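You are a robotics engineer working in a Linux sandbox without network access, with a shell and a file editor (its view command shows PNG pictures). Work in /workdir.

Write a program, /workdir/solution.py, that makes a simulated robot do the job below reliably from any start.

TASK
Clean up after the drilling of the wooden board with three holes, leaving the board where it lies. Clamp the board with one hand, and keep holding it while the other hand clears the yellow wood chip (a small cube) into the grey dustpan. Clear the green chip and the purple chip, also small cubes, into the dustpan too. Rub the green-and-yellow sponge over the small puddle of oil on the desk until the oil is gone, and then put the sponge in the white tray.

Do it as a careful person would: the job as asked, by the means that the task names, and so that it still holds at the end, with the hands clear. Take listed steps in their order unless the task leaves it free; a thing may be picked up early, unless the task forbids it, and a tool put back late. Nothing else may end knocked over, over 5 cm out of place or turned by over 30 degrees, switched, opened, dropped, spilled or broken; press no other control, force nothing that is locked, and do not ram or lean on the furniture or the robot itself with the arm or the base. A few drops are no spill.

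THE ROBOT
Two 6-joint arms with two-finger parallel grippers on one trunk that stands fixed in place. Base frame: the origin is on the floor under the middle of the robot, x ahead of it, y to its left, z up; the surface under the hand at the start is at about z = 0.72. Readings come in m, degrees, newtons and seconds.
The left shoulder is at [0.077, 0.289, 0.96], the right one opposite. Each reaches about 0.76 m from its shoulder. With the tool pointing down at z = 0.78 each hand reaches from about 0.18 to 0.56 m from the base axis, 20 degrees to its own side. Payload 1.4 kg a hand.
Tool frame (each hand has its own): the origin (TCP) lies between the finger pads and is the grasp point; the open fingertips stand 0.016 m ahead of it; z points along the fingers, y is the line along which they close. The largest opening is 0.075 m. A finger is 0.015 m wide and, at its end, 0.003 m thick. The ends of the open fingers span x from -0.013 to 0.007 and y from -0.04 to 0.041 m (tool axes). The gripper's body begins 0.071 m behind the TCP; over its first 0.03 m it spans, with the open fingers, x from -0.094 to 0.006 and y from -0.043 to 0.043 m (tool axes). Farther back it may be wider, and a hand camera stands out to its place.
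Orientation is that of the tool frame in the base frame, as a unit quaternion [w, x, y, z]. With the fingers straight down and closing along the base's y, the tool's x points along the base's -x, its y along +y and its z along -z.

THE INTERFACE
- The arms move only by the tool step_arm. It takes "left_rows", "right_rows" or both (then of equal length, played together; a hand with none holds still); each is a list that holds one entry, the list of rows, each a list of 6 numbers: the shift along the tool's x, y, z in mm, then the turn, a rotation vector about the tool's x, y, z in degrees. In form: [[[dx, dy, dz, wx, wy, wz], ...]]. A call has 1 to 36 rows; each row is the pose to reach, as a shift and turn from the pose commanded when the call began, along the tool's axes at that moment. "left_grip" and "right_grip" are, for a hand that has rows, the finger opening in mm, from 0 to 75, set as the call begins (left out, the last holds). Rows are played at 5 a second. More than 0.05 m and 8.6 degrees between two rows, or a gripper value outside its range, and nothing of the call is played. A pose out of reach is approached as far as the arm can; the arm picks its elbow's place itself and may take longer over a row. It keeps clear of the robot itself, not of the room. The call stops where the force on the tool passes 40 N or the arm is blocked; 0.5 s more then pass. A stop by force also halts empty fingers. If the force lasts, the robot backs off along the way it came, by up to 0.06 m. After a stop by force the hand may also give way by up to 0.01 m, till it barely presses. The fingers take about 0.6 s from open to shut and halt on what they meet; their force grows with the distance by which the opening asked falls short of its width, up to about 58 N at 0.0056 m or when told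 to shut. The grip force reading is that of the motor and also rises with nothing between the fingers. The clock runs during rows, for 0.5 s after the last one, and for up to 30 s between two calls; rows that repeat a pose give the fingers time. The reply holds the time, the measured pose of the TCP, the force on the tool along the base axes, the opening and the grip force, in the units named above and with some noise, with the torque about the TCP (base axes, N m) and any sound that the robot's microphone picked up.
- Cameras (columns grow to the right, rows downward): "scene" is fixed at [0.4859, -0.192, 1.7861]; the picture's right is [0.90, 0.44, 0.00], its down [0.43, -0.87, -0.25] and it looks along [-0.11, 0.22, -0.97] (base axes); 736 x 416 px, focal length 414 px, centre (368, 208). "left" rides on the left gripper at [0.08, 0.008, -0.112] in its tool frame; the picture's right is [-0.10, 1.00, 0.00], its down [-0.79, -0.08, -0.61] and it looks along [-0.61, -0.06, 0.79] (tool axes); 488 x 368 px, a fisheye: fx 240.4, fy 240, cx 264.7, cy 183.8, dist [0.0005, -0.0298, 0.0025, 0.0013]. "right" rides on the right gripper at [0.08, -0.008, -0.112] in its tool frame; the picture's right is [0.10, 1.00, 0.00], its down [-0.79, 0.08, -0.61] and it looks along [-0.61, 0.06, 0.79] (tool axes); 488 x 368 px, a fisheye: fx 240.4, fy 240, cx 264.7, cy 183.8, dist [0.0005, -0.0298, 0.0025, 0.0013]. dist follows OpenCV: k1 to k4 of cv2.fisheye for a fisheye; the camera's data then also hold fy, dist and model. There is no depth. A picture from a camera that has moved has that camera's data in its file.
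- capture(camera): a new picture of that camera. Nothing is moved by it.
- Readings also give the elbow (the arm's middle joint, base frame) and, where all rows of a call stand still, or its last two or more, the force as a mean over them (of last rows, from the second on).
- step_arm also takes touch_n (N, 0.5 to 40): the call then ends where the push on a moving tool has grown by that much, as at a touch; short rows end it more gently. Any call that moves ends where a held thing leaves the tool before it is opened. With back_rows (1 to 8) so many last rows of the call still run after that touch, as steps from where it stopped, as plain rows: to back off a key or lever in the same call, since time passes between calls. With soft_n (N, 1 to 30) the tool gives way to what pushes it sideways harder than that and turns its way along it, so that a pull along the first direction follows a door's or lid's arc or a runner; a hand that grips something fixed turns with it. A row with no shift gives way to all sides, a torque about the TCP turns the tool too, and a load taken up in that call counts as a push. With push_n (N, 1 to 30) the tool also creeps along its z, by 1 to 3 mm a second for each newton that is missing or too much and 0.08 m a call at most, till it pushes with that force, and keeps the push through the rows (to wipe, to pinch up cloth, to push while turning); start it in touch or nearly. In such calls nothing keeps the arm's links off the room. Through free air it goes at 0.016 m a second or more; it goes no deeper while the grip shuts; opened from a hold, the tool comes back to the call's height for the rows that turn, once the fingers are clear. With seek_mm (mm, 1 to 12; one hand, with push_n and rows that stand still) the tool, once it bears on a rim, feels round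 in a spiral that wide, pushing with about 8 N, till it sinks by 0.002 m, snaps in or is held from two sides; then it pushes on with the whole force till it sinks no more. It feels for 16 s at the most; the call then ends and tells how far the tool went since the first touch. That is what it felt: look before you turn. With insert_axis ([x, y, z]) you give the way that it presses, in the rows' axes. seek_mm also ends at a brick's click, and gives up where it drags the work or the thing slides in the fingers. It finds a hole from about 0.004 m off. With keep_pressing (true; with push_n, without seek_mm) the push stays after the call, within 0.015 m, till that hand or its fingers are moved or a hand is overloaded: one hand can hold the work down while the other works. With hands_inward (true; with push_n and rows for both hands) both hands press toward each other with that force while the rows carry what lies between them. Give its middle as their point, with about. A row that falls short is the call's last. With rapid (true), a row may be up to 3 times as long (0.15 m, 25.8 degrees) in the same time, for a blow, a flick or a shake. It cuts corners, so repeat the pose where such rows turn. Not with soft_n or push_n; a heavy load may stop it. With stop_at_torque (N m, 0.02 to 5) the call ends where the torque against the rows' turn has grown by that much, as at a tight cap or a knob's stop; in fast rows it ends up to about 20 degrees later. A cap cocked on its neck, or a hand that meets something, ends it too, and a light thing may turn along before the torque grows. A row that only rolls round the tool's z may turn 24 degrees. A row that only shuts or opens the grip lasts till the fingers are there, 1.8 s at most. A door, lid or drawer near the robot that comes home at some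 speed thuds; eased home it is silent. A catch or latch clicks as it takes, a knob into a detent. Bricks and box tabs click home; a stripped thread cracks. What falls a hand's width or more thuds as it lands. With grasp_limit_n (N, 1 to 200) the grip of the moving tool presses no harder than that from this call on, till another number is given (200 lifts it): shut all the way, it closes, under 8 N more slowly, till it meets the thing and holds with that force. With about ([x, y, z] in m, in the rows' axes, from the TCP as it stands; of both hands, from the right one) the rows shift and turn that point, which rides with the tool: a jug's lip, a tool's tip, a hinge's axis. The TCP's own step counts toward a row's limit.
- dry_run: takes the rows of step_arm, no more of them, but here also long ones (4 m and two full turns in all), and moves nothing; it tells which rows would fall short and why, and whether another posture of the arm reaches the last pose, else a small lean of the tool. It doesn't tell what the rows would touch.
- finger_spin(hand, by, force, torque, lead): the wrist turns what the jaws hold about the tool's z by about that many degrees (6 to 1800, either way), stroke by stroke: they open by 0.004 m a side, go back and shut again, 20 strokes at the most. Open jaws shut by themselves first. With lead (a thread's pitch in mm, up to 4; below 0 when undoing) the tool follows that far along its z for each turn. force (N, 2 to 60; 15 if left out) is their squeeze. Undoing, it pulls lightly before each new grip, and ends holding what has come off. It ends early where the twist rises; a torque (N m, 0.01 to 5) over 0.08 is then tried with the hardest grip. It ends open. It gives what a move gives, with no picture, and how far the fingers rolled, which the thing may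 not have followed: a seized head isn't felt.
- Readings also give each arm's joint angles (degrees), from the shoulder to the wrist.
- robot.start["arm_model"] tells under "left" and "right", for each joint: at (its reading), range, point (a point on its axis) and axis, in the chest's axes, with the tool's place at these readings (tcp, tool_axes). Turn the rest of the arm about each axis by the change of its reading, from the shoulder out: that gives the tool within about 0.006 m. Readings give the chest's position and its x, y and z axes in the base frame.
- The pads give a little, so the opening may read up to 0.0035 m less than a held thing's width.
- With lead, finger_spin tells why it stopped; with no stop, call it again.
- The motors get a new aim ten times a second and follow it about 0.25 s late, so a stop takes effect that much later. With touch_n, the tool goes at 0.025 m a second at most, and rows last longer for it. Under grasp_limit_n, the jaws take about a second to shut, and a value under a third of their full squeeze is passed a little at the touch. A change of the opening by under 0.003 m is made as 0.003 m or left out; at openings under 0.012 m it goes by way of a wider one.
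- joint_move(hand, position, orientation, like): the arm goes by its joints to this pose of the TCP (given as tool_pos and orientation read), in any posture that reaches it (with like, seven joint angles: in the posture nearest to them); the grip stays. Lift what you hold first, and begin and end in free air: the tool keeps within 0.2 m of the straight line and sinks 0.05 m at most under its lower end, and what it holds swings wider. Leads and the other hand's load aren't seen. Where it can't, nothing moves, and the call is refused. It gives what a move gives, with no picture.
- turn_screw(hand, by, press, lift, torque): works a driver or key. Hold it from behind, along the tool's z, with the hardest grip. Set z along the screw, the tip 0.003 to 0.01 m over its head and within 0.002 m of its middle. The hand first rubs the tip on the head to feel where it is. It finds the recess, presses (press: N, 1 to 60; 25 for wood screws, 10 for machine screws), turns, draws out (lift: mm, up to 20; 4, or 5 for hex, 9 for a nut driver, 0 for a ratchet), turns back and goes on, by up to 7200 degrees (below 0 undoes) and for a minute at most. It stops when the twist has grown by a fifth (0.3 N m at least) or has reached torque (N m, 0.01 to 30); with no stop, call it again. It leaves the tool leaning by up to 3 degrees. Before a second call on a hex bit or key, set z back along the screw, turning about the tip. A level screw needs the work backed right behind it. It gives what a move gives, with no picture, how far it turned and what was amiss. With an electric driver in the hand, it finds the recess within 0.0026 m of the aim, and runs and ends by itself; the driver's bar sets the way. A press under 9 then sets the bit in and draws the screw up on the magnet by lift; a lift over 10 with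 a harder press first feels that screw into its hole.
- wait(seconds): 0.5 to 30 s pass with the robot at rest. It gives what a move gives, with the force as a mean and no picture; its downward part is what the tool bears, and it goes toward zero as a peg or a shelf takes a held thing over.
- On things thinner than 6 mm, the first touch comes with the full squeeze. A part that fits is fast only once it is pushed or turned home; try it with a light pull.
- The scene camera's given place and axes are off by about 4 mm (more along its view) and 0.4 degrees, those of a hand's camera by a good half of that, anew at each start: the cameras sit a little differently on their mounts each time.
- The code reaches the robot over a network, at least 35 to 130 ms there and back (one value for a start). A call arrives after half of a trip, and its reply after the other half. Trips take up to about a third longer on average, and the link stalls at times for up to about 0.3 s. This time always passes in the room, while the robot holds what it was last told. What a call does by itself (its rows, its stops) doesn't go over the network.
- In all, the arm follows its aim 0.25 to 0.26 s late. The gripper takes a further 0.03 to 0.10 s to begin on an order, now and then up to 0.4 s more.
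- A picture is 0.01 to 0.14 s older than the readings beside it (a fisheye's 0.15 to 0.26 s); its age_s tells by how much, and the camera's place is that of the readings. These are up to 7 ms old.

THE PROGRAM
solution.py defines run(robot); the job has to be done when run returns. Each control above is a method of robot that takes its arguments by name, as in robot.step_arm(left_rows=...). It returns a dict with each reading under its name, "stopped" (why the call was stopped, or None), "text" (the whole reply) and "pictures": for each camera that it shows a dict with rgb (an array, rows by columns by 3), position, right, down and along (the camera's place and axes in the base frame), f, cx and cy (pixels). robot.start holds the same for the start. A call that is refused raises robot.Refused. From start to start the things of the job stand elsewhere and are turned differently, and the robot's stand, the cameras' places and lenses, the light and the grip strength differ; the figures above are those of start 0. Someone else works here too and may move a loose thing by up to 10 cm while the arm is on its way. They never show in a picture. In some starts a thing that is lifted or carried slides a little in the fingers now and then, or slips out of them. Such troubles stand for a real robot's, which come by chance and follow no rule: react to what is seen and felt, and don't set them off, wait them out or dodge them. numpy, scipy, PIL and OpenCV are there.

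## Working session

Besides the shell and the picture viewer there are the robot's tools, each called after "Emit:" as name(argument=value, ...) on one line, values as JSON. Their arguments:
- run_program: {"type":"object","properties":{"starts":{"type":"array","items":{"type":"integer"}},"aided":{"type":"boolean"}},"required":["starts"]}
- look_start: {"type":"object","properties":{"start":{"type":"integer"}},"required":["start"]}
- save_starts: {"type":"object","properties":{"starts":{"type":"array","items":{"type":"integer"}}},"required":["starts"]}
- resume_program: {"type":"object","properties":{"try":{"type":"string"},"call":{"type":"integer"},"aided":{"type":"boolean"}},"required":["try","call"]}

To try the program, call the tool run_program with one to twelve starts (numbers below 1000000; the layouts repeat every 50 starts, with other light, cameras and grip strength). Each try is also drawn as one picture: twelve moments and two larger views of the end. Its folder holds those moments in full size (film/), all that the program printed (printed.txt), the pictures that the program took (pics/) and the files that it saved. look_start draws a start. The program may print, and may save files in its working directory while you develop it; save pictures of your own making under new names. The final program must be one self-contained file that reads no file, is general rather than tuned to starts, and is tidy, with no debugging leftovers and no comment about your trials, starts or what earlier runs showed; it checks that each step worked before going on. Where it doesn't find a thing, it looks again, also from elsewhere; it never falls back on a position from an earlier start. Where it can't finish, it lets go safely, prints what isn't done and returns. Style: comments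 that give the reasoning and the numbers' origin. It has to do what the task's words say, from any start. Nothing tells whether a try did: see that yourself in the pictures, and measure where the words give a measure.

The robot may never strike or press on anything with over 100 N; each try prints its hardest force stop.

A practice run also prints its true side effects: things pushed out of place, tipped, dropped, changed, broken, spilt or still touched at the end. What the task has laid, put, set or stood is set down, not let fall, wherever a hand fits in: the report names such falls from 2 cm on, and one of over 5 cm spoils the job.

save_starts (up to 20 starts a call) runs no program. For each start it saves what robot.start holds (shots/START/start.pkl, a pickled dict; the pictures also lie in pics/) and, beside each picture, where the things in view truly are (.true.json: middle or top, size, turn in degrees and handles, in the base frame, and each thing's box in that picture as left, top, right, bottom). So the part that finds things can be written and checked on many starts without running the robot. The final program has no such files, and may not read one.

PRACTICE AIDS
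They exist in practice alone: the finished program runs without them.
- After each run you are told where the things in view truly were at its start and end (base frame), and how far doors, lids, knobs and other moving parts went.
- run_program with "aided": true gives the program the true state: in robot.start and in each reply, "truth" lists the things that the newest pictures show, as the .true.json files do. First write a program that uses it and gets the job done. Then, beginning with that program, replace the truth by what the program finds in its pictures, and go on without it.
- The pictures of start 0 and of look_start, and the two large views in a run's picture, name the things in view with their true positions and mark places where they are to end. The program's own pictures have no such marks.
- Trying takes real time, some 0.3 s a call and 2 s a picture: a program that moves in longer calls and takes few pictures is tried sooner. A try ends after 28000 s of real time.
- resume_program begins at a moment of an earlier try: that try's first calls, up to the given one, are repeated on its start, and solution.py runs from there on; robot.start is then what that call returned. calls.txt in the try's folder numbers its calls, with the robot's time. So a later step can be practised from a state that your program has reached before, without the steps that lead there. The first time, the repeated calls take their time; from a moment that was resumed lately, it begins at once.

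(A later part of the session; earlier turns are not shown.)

```bash
cd /workdir && ls && wc -l src/*.py && cat src/a_base.py src/b_arm.py
```

```text
build.sh
dev.py
ed.py
exp1.py
exp2.py
exp3.py
exp4.py
exp5.py
exp6.py
kin0.py
log.txt
mock.py
mont.py
old
pics
runs
shots
solution.py
src
start0
t1.py
t10.py
t11.py
t12.py
t13.py
t14.py
t15.py
t16.py
t17.py
t18.py
t19.py
t2.py
t20.py
t21.py
t22.py
t23.py
t24.py
t25.py
t26.py
t27.py
t28.py
t29.py
t3.py
t30.py
t31.py
t32.py
t33.py
t34.py
t35.py
t36.py
t37.py
t4.py
t5.py
t6.py
t7.py
t8.py
t9.py
tab.py
v
   79 src/a_base.py
  102 src/b_arm.py
  392 src/c_vis.py
  328 src/d_plan.py
  102 src/e_act.py
  469 src/f_job.py
  112 src/z_dev.py
 1584 total
import collections
import itertools

import cv2
import numpy as np
from scipy.spatial.transform import Rotation

# ---------------------------------------------------------------- geometry

DESK = 0.72                                   # height of the desk top
SIDE = {"left": 1.0, "right": -1.0}
OTHER = {"left": "right", "right": "left"}
UP = np.array([0.0, 0.0, 1.0])


def turn(axis, angle):
    """Rotation matrices about axis 0, 1 or 2; the angle may be an array."""
    angle = np.asarray(angle, float)
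    i, j = (axis + 1) % 3, (axis + 2) % 3
    R = np.zeros(angle.shape + (3, 3))
    R[..., axis, axis] = 1
    R[..., i, i] = R[..., j, j] = np.cos(angle)
    R[..., j, i] = np.sin(angle)
    R[..., i, j] = -np.sin(angle)
    return R


def pose(p, R):
    p = np.asarray(p, float)
    T = np.zeros(np.broadcast_shapes(p.shape[:-1], R.shape[:-2]) + (4, 4))
    T[..., :3, :3], T[..., :3, 3], T[..., 3, 3] = R, p, 1
    return T


def inv(T):
    return pose(-T[:3, :3].T @ T[:3, 3], T[:3, :3].T)


def apply(T, points):
    return np.asarray(points, float) @ T[:3, :3].T + T[:3, 3]


def shifted(T, by):
    return pose(T[..., :3, 3] + by, T[..., :3, :3])


def rotvec(R):
    return Rotation.from_matrix(R).as_rotvec()


def apart(A, B):
    """Distance (m) and angle (degrees) between two poses."""
    return np.linalg.norm(A[:3, 3] - B[:3, 3]), np.degrees(np.linalg.norm(rotvec(A[:3, :3].T @ B[:3, :3])))


def line(A, B, step=0.01, turn_step=3.0):
    """Poses on the straight way from A to B, without A."""
    distance, angle = apart(A, B)
    n = max(1, int(np.ceil(max(distance / step, angle / turn_step))))
    s = np.arange(1, n + 1)[:, None] / n
    R = A[:3, :3] @ Rotation.from_rotvec(s * rotvec(A[:3, :3].T @ B[:3, :3])).as_matrix()
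    return list(pose(A[:3, 3] + s * (B[:3, 3] - A[:3, 3]), R))


def tool_rot(heading, lean=0.0, cant=0.0):
    """Tool orientation (degrees). All zero: fingers down, camera on the robot's side. lean tips
    the fingers towards the heading, which lowers the camera; cant tips the line of closing."""
    heading, lean, cant = np.radians(heading), np.radians(lean), np.radians(cant)
    return turn(2, heading) @ turn(0, cant) @ turn(1, -lean) @ np.diag([-1.0, 1.0, -1.0])


def placed(place):
    """A thing's place is (x, y, height of its foot, yaw in radians)."""
    return pose(place[:3], turn(2, place[3]))


def grid(*axes):
    """All combinations of the given values, one array for each axis."""
    return np.array(list(itertools.product(*axes)), float).T


# ---------------------------------------------------------------- the arm
# Link lengths (m) and joint ranges as robot.start["arm_model"] gives them. The six angles are:
# swivel, shoulder, elbow, wrist pitch, wrist yaw, roll.

UPPER, FORE, WRIST = 0.264, np.array([0.245, 0, 0.06]), 0.074
HAND = np.array([0.1663, 0, -0.044])          # from the wrist to the TCP
FLANGE = np.array([[0.0, 0, 1], [0, 1, 0], [-1, 0, 0]])
LIMIT = np.radians([[-140, -85, 22, -85, -80, -114], [140, 115, 170, 85, 80, 114]])   # some degrees inside the stops


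def foot(hand):
    return np.array([0.06, 0.3 * SIDE[hand], 0.96])


def frames(hand, q):
    """Poses of upper arm, forearm, wrist link and tool."""
    q = np.moveaxis(np.asarray(q, float), -1, 0)
    R1 = turn(2, q[0])
    R2 = R1 @ turn(1, q[1])
    R3 = R2 @ turn(1, q[2] - np.pi / 2)
    R4 = R3 @ turn(1, q[3])
    R6 = R4 @ turn(2, q[4]) @ turn(0, q[5])
    shoulder = foot(hand) + R1 @ [0.02, 0, 0]
    elbow = shoulder + R2 @ [0, 0, UPPER]
    wrist = elbow + R3 @ FORE
    return pose(shoulder, R2), pose(elbow, R3), pose(wrist, R4), pose(wrist + R4 @ [WRIST, 0, 0] + R6 @ HAND, R6 @ FLANGE)


def joints(hand, T):
    """The angles for a tool pose. Out of reach, the elbow comes out 5 degrees from straight, beyond its limit."""
    R6 = T[..., :3, :3] @ FLANGE.T
    w = T[..., :3, 3] - R6 @ HAND - foot(hand)
    swivel = np.arctan2(w[..., 1], w[..., 0])
    M = turn(2, -swivel) @ R6
    pitch = np.arctan2(-M[..., 2, 0], M[..., 0, 0])
    r = np.hypot(w[..., 0], w[..., 1]) - 0.02 - WRIST * np.cos(pitch)
    z = w[..., 2] + WRIST * np.sin(pitch)
    fore = np.linalg.norm(FORE)
    bend = np.arccos(np.clip((r * r + z * z - UPPER ** 2 - fore ** 2) / (2 * UPPER * fore), -1, 0.996))
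    shoulder = np.arctan2(r, z) - np.arctan2(fore * np.sin(bend), UPPER + fore * np.cos(bend))
    elbow = bend + np.arctan2(FORE[2], FORE[0])
    return np.stack([swivel, shoulder, elbow, pitch - (shoulder + elbow - np.pi / 2),
                     np.arcsin(np.clip(M[..., 1, 0], -1, 1)), np.arctan2(-M[..., 1, 2], M[..., 1, 1])], -1)


def slack(q):
    """Degrees from the nearest end of a joint's range; below 0 the pose is out of reach."""
    return np.degrees(np.minimum(q - LIMIT[0], LIMIT[1] - q).min(-1))


def spare(q):
    """How much farther the arm could reach, in m."""
    return (UPPER + np.linalg.norm(FORE)) * (1 - np.cos((q[..., 2] - np.arctan2(FORE[2], FORE[0])) / 2))


def friction(hand, T):
    """By how much each joint stops short of its command, as measured with small steps to and fro.
    The shoulder's share grows with the reach."""
    return np.radians([0.2, 0.2 + 1.07 * np.linalg.norm(T[:2, 3] - foot(hand)[:2]), 0.25, 0.2, 0.25, 0.3])


# The arm's bulk as balls (x, y, z, radius) in the frames above, after the gripper's given
# measures and the arm's outline in the pictures. The first three of a finger are its tip.
FINGER = np.array([[-0.003, 0.002, 0.009, 0.007], [0, 0.003, -0.003, 0.007], [-0.015, 0.003, -0.003, 0.007]]
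                  + [[x, 0.006, -0.018, 0.009] for x in (-0.002, -0.019, -0.035)]
                  + [[x, 0.009, -0.036, 0.012] for x in (-0.005, -0.028, -0.051)]
                  + [[x, 0.012, -0.056, 0.014] for x in (-0.006, -0.032, -0.058, -0.083)])
BODY = ([[x, y, -0.074, 0.017] for x in (-0.009, -0.044, -0.079) for y in (-0.032, 0, 0.032)]
        + [[-0.044, 0, z, 0.033] for z in (-0.1, -0.125, -0.15, -0.175)] + [[-0.085, 0, -0.098, 0.018]]
        + [[x, 0, -0.116, 0.009] for x in (0, 0.02, 0.04, 0.06)])                # the camera's stalk
LINKS = (np.array([[0, 0, z, 0.045] for z in (0, 0.06, 0.12, 0.18)]),
         np.array([[0, 0, 0, 0.055], [0.01, 0, 0.05, 0.05]] + [[x, 0, 0.04, 0.05] for x in (0.06, 0.11, 0.16, 0.205)]),
         np.array([[0, 0, 0, 0.048], [0.04, 0, 0.02, 0.036], [0.074, 0, 0.058, 0.044]]))


def carried(T, balls):
    """Balls given in the frames T, in the base frame."""
    P = balls[:, :3] @ np.swapaxes(T[..., :3, :3], -1, -2) + T[..., None, :3, 3]
    return np.concatenate([P, np.broadcast_to(balls[:, 3:], P.shape[:-1] + (1,))], -1)


def hand_balls(hand, opening):
    finger = FINGER + [0, opening / 2, 0, 0]
    return np.vstack([finger, finger * [1, -1, 1, 1], BODY, [0.087, 0.008 * SIDE[hand], -0.121, 0.017]])


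def arm_balls(hand, q, tool_balls):
    parts = [carried(T, balls) for T, balls in zip(frames(hand, q), LINKS + (tool_balls,))]
    return np.concatenate(parts[::-1], -2)


def gaps(A, B):
    """The free room between each of the n arms A and each of the m arms B, as an n by m array."""
    A, b = A.astype(np.float32), B.astype(np.float32).reshape(-1, 4)
    squares = (b[:, :3] ** 2).sum(1)
    out = np.empty((len(A), len(B)))
    for i, a in enumerate(A):
        d = np.sqrt(np.maximum((a[:, :3] ** 2).sum(1)[:, None] + squares - 2 * a[:, :3] @ b[:, :3].T, 0))
        out[i] = ((d - a[:, 3:]).min(0) - b[:, 3]).reshape(len(B), -1).min(1)
    return out
```

```bash
cd /workdir && cat src/d_plan.py
```

```text
# ---------------------------------------------------------------- keeping clear

# Each thing as upright boxes: middle x and y, size in x and y, height.
BOXES = {name: [(0, 0, CHIP, CHIP, CHIP)] for name in CHIPS}
BOXES["board"], BOXES["sponge"] = [(0, 0, *BOARD)], [(0, 0, *SPONGE)]
BOXES["tray"] = [box for s in (1, -1) for box in ((0.079 * s, 0, 0.011, 0.119, 0.032), (0, 0.056 * s, 0.169, 0.007, 0.032))]
BOXES["pan"] = [(-0.081, 0, 0.008, 0.245, 0.055), (-0.145, 0, 0.13, 0.035, 0.064)] + [
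    (x, y, length, 0.006, top) for y in (-0.121, 0.121)
    for x, length, top in ((-0.04, 0.085, 0.052), (0.033, 0.066, 0.043), (0.099, 0.066, 0.022))]
# In the base frame (x, y, yaw, half sizes, top): the desk; the robot's plate, with the 15 mm that the robot
# keeps off it; its pole, the arms' feet, and a fence on either side, short of the room's wall.
FIXED = [(0, 0, 0, 9, 9, DESK), (0, 0, 0, 0.165, 0.45, 0.9), (0, 0, 0, 0.06, 0.08, 2.0)] + [
    box for s in (1, -1) for box in ((0.06, 0.3 * s, 0, 0.04, 0.04, 1.0), (0, 1.68 * s, 0, 9, 1, 9))]
GUARD = 0.012        # the robot itself halts an arm this near to the other one
MARGIN = 0.025       # a hand is up to 20 mm from where it is read
# The room to keep over the desk's things on the way, and how steeply it is gained from a tighter end.
# A leaning hand's camera hangs low and may be tilted 12 mm lower still, so the wider one comes first.
WIDE, NARROW = (0.042, 0.6), (MARGIN, 0.1)


def boxes_of(things, leave_out=None):
    return [(*apply(placed(place), [x, y, 0])[:2], place[3], sx / 2, sy / 2, place[2] + height)
            for name, place in things.items() if name != leave_out for x, y, sx, sy, height in BOXES[name]]


def distances(balls, boxes):
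    """How far each ball is from the nearest box."""
    x, y, z = (balls[..., i, None].astype(np.float32) for i in range(3))
    bx, by, yaw, half_x, half_y, top = np.array(boxes, np.float32).T
    x, y, c, s = x - bx, y - by, np.cos(yaw), np.sin(yaw)
    out = (np.abs(c * x + s * y) - half_x, np.abs(c * y - s * x) - half_y, z - top)
    return np.sqrt(sum(np.maximum(d, 0) ** 2 for d in out).min(-1)) - balls[..., 3]


def between(hand, a, b, step=0.025, turn_step=6.0):
    """Joint angles on the straight way from a to b, without a, at about such steps of the tool."""
    T = frames(hand, np.linspace(a, b, 9))[3]
    length = np.linalg.norm(np.diff(T[:, :3, 3], axis=0), axis=1).max() * 8
    angle = np.degrees(np.linalg.norm(rotvec(np.swapaxes(T[:-1, :3, :3], 1, 2) @ T[1:, :3, :3]), axis=1)).max() * 8
    return np.linspace(a, b, int(max(length / step, angle / turn_step)) + 2)[1:]


def route(hand, start, goal, tool_balls, boxes, other, berth=NARROW):
    """Joint angles that lead from start to goal clear of the boxes and the other arm, or None."""
    rng = np.random.default_rng(0)
    margin, slope = np.transpose([berth, NARROW])

    def room(q):
        """To the desk with its things, and to the robot."""
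        balls = arm_balls(hand, q, tool_balls)
        desk, robot = (distances(balls[:, :-len(LINKS[0])], part).min(1) for part in (boxes[:1] + boxes[len(FIXED):], FIXED[1:]))
        return np.c_[desk, np.minimum(robot, gaps(other[None], balls)[0] - GUARD)]

    ends = np.array([start, goal])
    end_poses, end_room, end_slack = frames(hand, ends)[3], room(ends), min(0, slack(ends).min())

    def clear(a, b):
        q = between(hand, a, b, 0.015, 5.0)
        away = np.linalg.norm(frames(hand, q)[3][:, None, :3, 3] - end_poses[:, :3, 3], axis=-1)
        wanted = np.minimum(margin, (end_room - 0.003 + slope * away[..., None]).min(1))
        return slack(b) >= end_slack and np.all(room(q) > wanted)

    def shortened(path):
        for _ in range(40 if len(path) > 2 else 0):
            i, j = np.sort(rng.choice(len(path) - 1, 2, replace=False))
            a, b = (path[k] + rng.random() * (path[k + 1] - path[k]) for k in (i, j))
            if clear(a, b):
                path = path[:i + 1] + [a, b] + path[j + 1:]
        return pruned(path)

    def pruned(path):
        if len(path) == 1:
            return path
        reached = next((j for j in range(len(path) - 1, 1, -1) if clear(path[0], path[j])), 1)
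        return path[:1] + pruned(path[reached:])

    # As low as will do, since what slips from the fingers then has less far to fall.
    for lift in (0, 0.02, 0.04, 0.07, 0.11, 0.16):
        path = [start, *joints(hand, shifted(end_poses, lift * UP)), goal]
        if all(clear(a, b) for a, b in zip(path, path[1:])):
            return pruned(path)

    # Otherwise two random trees grow towards each other (RRT-Connect), ever wider round the straight way.
    trees = [([start], [0]), ([goal], [0])]
    weights = np.array([3, 3, 2, 1.5, 1.2, 0.7])                 # about how far each joint moves the hand

    def grow(tree, target, steps):
        nodes, parents = tree
        i = int(np.linalg.norm((np.array(nodes) - target) * weights, axis=1).argmin())
        for _ in range(steps):
            far = np.linalg.norm((target - nodes[i]) * weights)
            q = nodes[i] + (target - nodes[i]) * min(1, 0.4 / max(far, 1e-9))
            if not clear(nodes[i], q):
                return False
            nodes.append(q)
            parents.append(i)
            i = len(nodes) - 1
            if far <= 0.4:
                return True
        return False

    def branch(tree):
        nodes, parents = tree
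        chain = [len(nodes) - 1]
        while chain[-1]:
            chain.append(parents[chain[-1]])
        return [nodes[i] for i in chain]

    for k in range(1200):
        near, far = trees[k % 2], trees[1 - k % 2]
        size = len(near[0])
        target = start + rng.random() * (goal - start) + rng.normal(size=6) * min(0.25 + k / 300, 1.0)
        grow(near, np.clip(target, *LIMIT), 2)
        if len(near[0]) > size and grow(far, near[0][-1], 30):
            return shortened(branch(trees[0])[::-1] + branch(trees[1])[1:])
    return None


# ---------------------------------------------------------------- choosing how to take and put
# Every way of doing a thing gets a cost that stands for its risk: 0 is easy, 1 is worth a detour.

# way leads from T up to the hover; the fingers come with the one opening and close to shut.
Stance = collections.namedtuple("Stance", "cost T way opening balls shut", defaults=[None] * 4 + [0.0])
ACROSS, BY_CORNER = 0.044, 0.02               # the openings at which the sponge is held with 6 to 9 N
HOVER = 0.05


def short_of(value, wanted):
    return np.maximum(1 - value / wanted, 0) ** 2


def strain(q):
    """The cost of leaving the joints less than 12 degrees, or the arm less than 30 mm, for corrections."""
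    return 2 * short_of(slack(q), 12) + 3 * short_of(spare(q), 0.03)


def stances(hand, T, cost, opening, boxes, ways, load=None, tip_boxes=None, most=500):
    """The tool poses T that the hand can take and back away from by one of the ways, cheapest first."""
    T, cost = np.concatenate([T] * len(ways)), np.concatenate([cost + 0.1 * i for i in range(len(ways))])
    way = np.concatenate([np.broadcast_to(way, (len(T) // len(ways), 3)) for way in ways])
    q = joints(hand, np.stack([T, shifted(T, way)], 1))
    cost = cost + strain(q).max(1)
    order = np.flatnonzero(slack(q).min(1) > 0)
    order = order[np.argsort(cost[order])]
    tool_balls = hand_balls(hand, opening)
    fingers = 2 * len(FINGER)
    found = []
    for chunk in np.array_split(order, len(order) // 200 + 1):
        if len(chunk) == 0 or len(found) >= most and sorted(s.cost for s in found)[most - 1] < cost[chunk[0]]:
            break
        balls = arm_balls(hand, q[chunk], tool_balls)
        room = distances(balls[:, 0, :-len(LINKS[0])], boxes)
        if tip_boxes is not None:
            room[:, :fingers] = distances(balls[:, 0, :fingers], tip_boxes)
        # A hand steered by its camera is right to 5 mm at the fingertips and to 4 degrees.
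        wanted = 0.005 + 0.07 * np.linalg.norm(balls[:, 0, :room.shape[1], :3] - T[chunk, None, :3, 3], axis=-1)
        sure = (room / wanted).min(1)
        if load is not None:
            sure = np.minimum(sure, distances(carried(T[chunk], load), boxes[1:]).min(1) / 0.012)
        high = distances(balls[:, 1, :-len(LINKS[0])], boxes).min(1)
        total = cost[chunk] + 5 * short_of(sure, 1.3) + 3 * short_of(high, MARGIN)
        found += [Stance(total[k], T[i], way[i], opening, balls[k].reshape(-1, 4))
                  for k, i in enumerate(chunk) if sure[k] > 0.15 and high[k] > 0.008]
    return sorted(found, key=lambda s: s.cost)[:most]


def crowding(gap):
    """The cost of two arms this near to each other; each is steered some mm off its plan."""
    return np.where(gap > GUARD + 0.005, 6 * short_of(gap - GUARD, 0.05), np.inf)


def sponge_grasps(hand, place, boxes):
    """Across its width, with the tips 11 mm over the desk for the wiping. Lying crosswise far off, it can
    only be taken by a corner, to be laid down nearer; dragged by its top, it would roll over."""
    face, lean = grid((0, 180), range(0, 51, 5))
    R = tool_rot(np.degrees(place[3]) + face, lean)
    T = pose(place[:3] + 0.019 * UP - R @ [-0.003, 0, 0.01], R)
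    across = stances(hand, T, ((lean - 20) / 40) ** 2, 0.075, boxes, [HOVER * UP])
    x, y, lean = grid((1, -1), (1, -1), range(20, 51, 5))
    R = tool_rot(np.degrees(place[3] + np.arctan2(-y, -x)), lean)
    T = pose(apply(placed(place), np.c_[0.028 * x, 0.013 * y, 0 * x + 0.007]) - R @ [0.006, 0, 0.016], R)    # 24 mm in
    by_corner = stances(hand, T, 4 + ((lean - 35) / 30) ** 2, 0.075, boxes, [HOVER * UP])
    return [s._replace(shut=ACROSS) for s in across] + [s._replace(shut=BY_CORNER) for s in by_corner]


def grasps(hand, name, place, boxes):
    """Ways to take a chip or the sponge."""
    if name == "sponge":
        return sponge_grasps(hand, place, boxes)
    # Best square on, with the tips 9 mm past the middle; askew, canted or short where nothing else goes.
    face, skew, lean, cant, short = grid(range(0, 360, 90), range(-30, 46, 15), range(-30, 66, 5), (-10, 0, 10), (0, 0.005, 0.01))
    R = tool_rot(np.degrees(place[3]) + face + skew, lean, cant)
    T = pose(place[:3] + CHIP / 2 * UP - R @ [-0.003, 0, 0.007] - R[:, :, 2] * short[:, None], R)
    cost = np.minimum(np.abs(skew) / 15, 2) + np.abs(cant) / 10 + (short / 0.007) ** 2 + ((lean - 20) / 50) ** 2
    return stances(hand, T, cost, 0.06, boxes, [HOVER * UP, -HOVER * 1.2 * R[:, :, 2]])


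def pinches():
    """Where the board can be pinched without being turned by it: the middle, the direction of closing
    (in the board's frame), the width there and a cost. A finger is 24 mm wide at the board's top."""
    found = [((x, y), (1, 0), 0.015, 0.0) for x in (-0.0245, 0.0245) for y in (0.045, 0.054, 0.063)]   # the long hole's sides
    found += [((0, 0.093), (0, 1), 0.014, 0.5)]                                                       # its end
    found += [((0, y), (1, 0), BOARD[0], 0.5) for y in (-0.085, -0.06, -0.03, 0, 0.03, 0.06, 0.085)]   # right across
    for side in (1, -1):
        for a in np.radians([35, 45, 55]):    # from within a corner of the long hole to the board's corner
            inner = np.array([0.017 - 0.012 * np.cos(a), 0.086 - 0.012 * np.sin(a)])
            way = np.array([np.sin(a), np.cos(a)])
            width = ([0.032, 0.1] - inner) @ way
            found.append(((inner + way * width / 2) * [side, 1], way * [side, 1], width, 3.5 + 3 * abs(a - np.pi / 4)))
        for a in np.radians(range(-45, 46, 15)):                 # from within the round hole to the side
            way = np.array([side * np.cos(a), np.sin(a)])
            outer = 0.032 / np.cos(a) + 0.012 * abs(np.tan(a))
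            found.append(([0, ROUND_HOLE] + way * (outer + 0.0126) / 2, way, outer - 0.0126, 1 + 5 * abs(a)))
    return found


def clamps(hand, place, boxes, other_boxes):
    """Ways to pinch the board, with the fingertips 11 mm below its top."""
    found = []
    for middle, way, width, cost in pinches():
        face, lean = grid((-90, 90), np.arange(0, 56, 5))
        R = tool_rot(np.degrees(place[3] + np.arctan2(way[1], way[0])) + face, lean)
        tip = np.array([[0.006, 0, 0.016], [-0.008, 0, 0.016], [0.006, 0, 0.004], [-0.02, 0, 0.004]]) @ np.swapaxes(R, 1, 2)
        T = pose(apply(placed(place), [*middle, BOARD[2] - 0.011]) - np.c_[tip.mean(1)[:, :2], tip[..., 2].min(1)], R)
        opening = min(width + 0.021, 0.075)   # this puts the inner finger near the middle of its hole
        for stance in stances(hand, T, cost + ((lean - 25) / 50) ** 2, opening, boxes, [HOVER * UP], tip_boxes=other_boxes):
            found.append(stance._replace(balls=arm_balls(hand, joints(hand, stance.T), hand_balls(hand, width))))
    return sorted(found, key=lambda s: s.cost)


def hold_of(name, place, T):
    """A thing's pose in the tool's frame once the fingers, closing at T, have squared it to themselves."""
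    hold = inv(T) @ placed(place)
    if name == "sponge":
        return hold
    up, middle = hold[:3, 2] * [1, 0, 1], apply(hold, [0, 0, CHIP / 2]) * [1, 0, 1]
    R = turn(1, np.arctan2(up[0], up[2]))
    return pose(middle - R[:, 2] * CHIP / 2, R)


def load_balls(name, hold):
    """A held thing as balls in the tool's frame."""
    if name == "sponge":
        balls = [[x, y, 0.016, 0.019] for x in (-0.03, 0, 0.03) for y in (-0.015, 0.015)]
    else:
        balls = [[0, 0, CHIP / 2, 0.022]]
    return carried(hold, np.array(balls))


def placings(hand, name, hold, spots, boxes):
    """Ways to set the held thing down. A spot is x, y, height, yaw, cost. The thing may be tipped
    about the line of closing: it then touches with an edge and settles by a few mm."""
    sponge = name == "sponge"
    index, tip = grid(range(len(spots)), (0, -8, 8, -15, 15) if sponge else (0, -10, 10, -20, 20, -30, 30))
    spots = spots[index.astype(int)]
    R = turn(2, spots[:, 3]) @ hold[:3, :3].T @ turn(1, np.radians(tip))
    body = apply(hold, corners(*SPONGE[:2], 0, SPONGE[2]) if sponge else HULL[name]) @ np.swapaxes(R, 1, 2)
    T = pose(spots[:, :3] - np.c_[body.mean(1)[:, :2], body[..., 2].min(1)], R)
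    cost = spots[:, 4] + (tip / (12 if sponge else 25)) ** 2
    # From 70 mm up the load clears the pan's walls.
    return stances(hand, T, cost, 0.075 if sponge else 0.05, boxes, [0.07 * UP], load_balls(name, hold), most=300)


YAWS = np.radians(range(0, 360, 15))


def pan_spots(place):
    """Well inside the pan, 35 mm or more from where its flat floor ends."""
    x, y, yaw = grid(np.linspace(-0.035, 0.035, 5), np.linspace(-0.066, 0.066, 7), YAWS)
    return np.c_[apply(placed(place), np.c_[x, y, 0 * x + PAN_FLOOR]), yaw, 0.4 * (x / 0.035) ** 2 + 0.2 * (y / 0.066) ** 2]


def tray_spots(place):
    x, yaw = grid((0, -0.01, 0.01), np.radians([0, 180, -8, 8, 172, 188]))
    return np.c_[apply(placed(place), np.c_[x, 0 * x, 0 * x + TRAY_FLOOR]), place[3] + yaw, np.abs(x) * 20 + np.abs(np.sin(yaw)) * 3]


def desk_spots(name, scene, things, puddle, towards):
    """Places with bare, dry desk all round them, the cheaper the nearer to a point."""
    xy = grid(np.arange(0.3, 0.62, 0.03), np.arange(-0.3, 0.31, 0.03)).T
    free = cv2.distanceTransform((scene.bare(things) & scene.wood()).astype(np.uint8), cv2.DIST_L2, 3)
    room = sample(free, scene.project(np.c_[xy, np.full(len(xy), DESK)])) * (scene.T[2, 3] - DESK) / scene.f[0]
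    if puddle is not None:
        room = np.minimum(room, np.linalg.norm(xy - puddle, axis=1) - 0.03)
    room -= np.linalg.norm(HULL[name][:, :2], axis=1).max()
    cost = 4 * short_of(room, 0.04) + 6 * np.linalg.norm(xy - towards, axis=1)
    return np.array([[*xy[i], DESK, yaw, cost[i]] for i in np.flatnonzero(room > 0) for yaw in YAWS[::2]]).reshape(-1, 5)


def strokes(yaw, balls, boxes, aside=(0, 0)):
    """The shifts that rub a sponge over the desk: four rounds that close in from 21 by 32 mm off their
    middle. They are cut short where the balls would come within 10 mm of something."""
    angle = np.arange(1, 49) * np.pi / 6
    rise = np.minimum(angle / 2, 1)[:, None]
    size = np.minimum(1, 1.5 - angle / 24)
    wanted = rise * (np.c_[0.021 * size * np.sin(angle), 0.032 * size * np.cos(angle), 0 * angle] @ turn(2, yaw).T + [*aside, 0])
    shares = np.linspace(1, 0, 11)
    moved = balls + np.pad(shares[:, None, None] * wanted, ((0, 0), (0, 0), (0, 1)))[:, :, None]
    fits = distances(moved, boxes[1:]).min(-1) > 0.01
    fits[-1] = True
    return wanted * shares[fits.argmax(0), None]


def wipe_spots(middle, boxes):
    """The sponge on the oil, turned any way; cheaper where the strokes have more room."""
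    spots = []
    for yaw in YAWS:
        balls = load_balls("sponge", placed([*middle, DESK, yaw]))
        there, anywhere = (np.linalg.norm(strokes(yaw, balls, b), axis=1).sum() for b in (boxes, FIXED))
        spots.append([*middle, DESK, yaw, 10 * (1 - there / anywhere)])
    return np.array(spots)


def alike(options, T):
    """Which of the stances lie within 15 mm and 12 degrees of T."""
    poses = np.array([option.T for option in options])
    cosine = ((poses[:, :3, :3] * T[:3, :3]).sum((1, 2)) - 1) / 2
    return (np.linalg.norm(poses[:, :3, 3] - T[:3, 3], axis=1) < 0.015) & (cosine > np.cos(np.radians(12)))


def bulk(options):
    return np.array([option.balls for option in options])


def hover_of(stance):
    return shifted(stance.T, stance.way)
```

```bash
cd /workdir && cat src/e_act.py
```

```text
# ---------------------------------------------------------------- moving an arm

class Setback(Exception):
    """A step didn't work out; the text tells how."""


class Arm:
    def __init__(self, robot, hand):
        self.robot, self.hand = robot, hand
        self.read(robot.start)
        self.lead = np.zeros(6)               # by how much the joints' commands are ahead of their readings
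        self.mount = inv(self.at) @ camera_pose(robot.start["pictures"][hand])
        self.load, self.hold = None, None     # the thing in the fingers, and its pose in the tool's frame
        self.clamp = None                     # the stance in which it holds the board
        self.spread = self.opening            # the opening with which it came to the last thing
        self.sighting = None                  # of its last look: the thing's place, and the hand's shift and swing
        self.hover = None                     # where to back away to, while the hand is down at a thing

    def read(self, reply):
        w, x, y, z = reply[self.hand + "_orientation"]
        self.at = pose(reply[self.hand + "_tool_pos"], Rotation.from_quat([x, y, z, w]).as_matrix())
        self.opening, self.squeeze = reply[self.hand + "_opening"], reply[self.hand + "_finger_force"]

    def holds(self):
        """Whether the fingers still have what they took. The sponge pushes back with about 6 N;
        a chip is 30 to 42 mm across, and the board 14 mm at its thinnest."""
        if self.load == "sponge":
            return self.squeeze > 2
        return (0.02 < self.opening < 0.046 if self.load else self.opening > 0.008) and self.squeeze > 3

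    def tool_balls(self, opening=0.0):
        balls = hand_balls(self.hand, max(opening, self.opening))
        return np.vstack([balls, load_balls(self.load, self.hold)]) if self.load else balls

    def balls(self):
        return arm_balls(self.hand, joints(self.hand, self.at), self.tool_balls())

    def step(self, rows, opening=None, **options):
        """One call of step_arm. Tells why the robot stopped, if it did."""
        if opening is not None:
            options[self.hand + "_grip"] = opening * 1000
        reply = self.robot.step_arm(**{self.hand + "_rows": [np.round(rows, 3).tolist()]}, **options)
        self.read(reply)
        if reply["stopped"]:
            self.lead = np.zeros(6)
        return reply["stopped"]

    def play(self, poses, opening):
        """Takes the reading through the poses. Each joint is commanded ahead by its friction; that lead
        changes sides within 0.2 degrees of turning back."""
        q = joints(self.hand, np.array([self.at, *poses]))
        aims = [frames(self.hand, q[0] + self.lead)[3]]
        for T, before, now in zip(poses, q, q[1:]):
            lag = friction(self.hand, T)
            self.lead = np.clip(self.lead + lag * np.degrees(now - before) / 0.1, -lag, lag)
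            aims += line(aims[-1], frames(self.hand, now + self.lead)[3], 0.048, 8.4)    # a row's limits
        aims = np.array(aims + aims[-1:])     # the last one twice, to be at rest for a picture
        for i in range(0, len(aims) - 1, 24):                    # 24 rows turn by less than half a turn
            steps = inv(aims[i]) @ aims[i + 1:i + 25]
            stopped = self.step(np.c_[steps[:, :3, 3] * 1000, np.degrees(rotvec(steps[:, :3, :3]))], opening)
            if stopped or apart(aims[i + len(steps)], self.at)[0] > 0.04:
                return stopped or "it fell short"
        return None

    def follow(self, poses, opening=None):
        for _ in range(5):
            stopped = self.play(poses, opening)
            if self.load and not self.holds():
                raise Setback(f"the {self.hand} hand has lost the {self.load}")
            if not stopped:
                return
            if "left the tool" not in stopped:                   # the soft sponge sets that stop off while it is held
                break
            nearest = np.argmin([apart(T, self.at)[0] for T in poses])
            poses = poses[min(nearest + 1, len(poses) - 1):]
        raise Setback(f"the {self.hand} arm was stopped: {stopped}")

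    def settle(self, T, within=0.002):
        """Goes straight to T, and takes up what is left if that is more than wanted."""
        for leeway in (within, max(within, 0.003), max(within, 0.004)):
            distance, angle = apart(self.at, T)
            if distance > leeway or angle > 500 * leeway:
                self.follow(line(self.at, T, 0.012))

    def press(self, rows):
        """Sinks by up to 3 mm a row till the load bears. Unlike a stop at a touch, this isn't fooled by friction."""
        self.step(np.zeros((rows, 6)), push_n=2, insert_axis=(-self.at[2, :3]).tolist())

    def grip(self, opening, force=200):
        self.step(np.zeros((1, 6)), opening, grasp_limit_n=force)

    def back_away(self):
        if self.hover is not None:
            hover, self.hover = self.hover, None
            self.settle(hover, 0.012)

    def view(self, other):
        picture = self.robot.capture(camera=self.hand)["pictures"][self.hand]
        hidden = [other.balls()] + ([carried(self.at, load_balls(self.load, self.hold))] if self.load else [])
        return View(picture, np.vstack(hidden), self.mount, self.opening)
```

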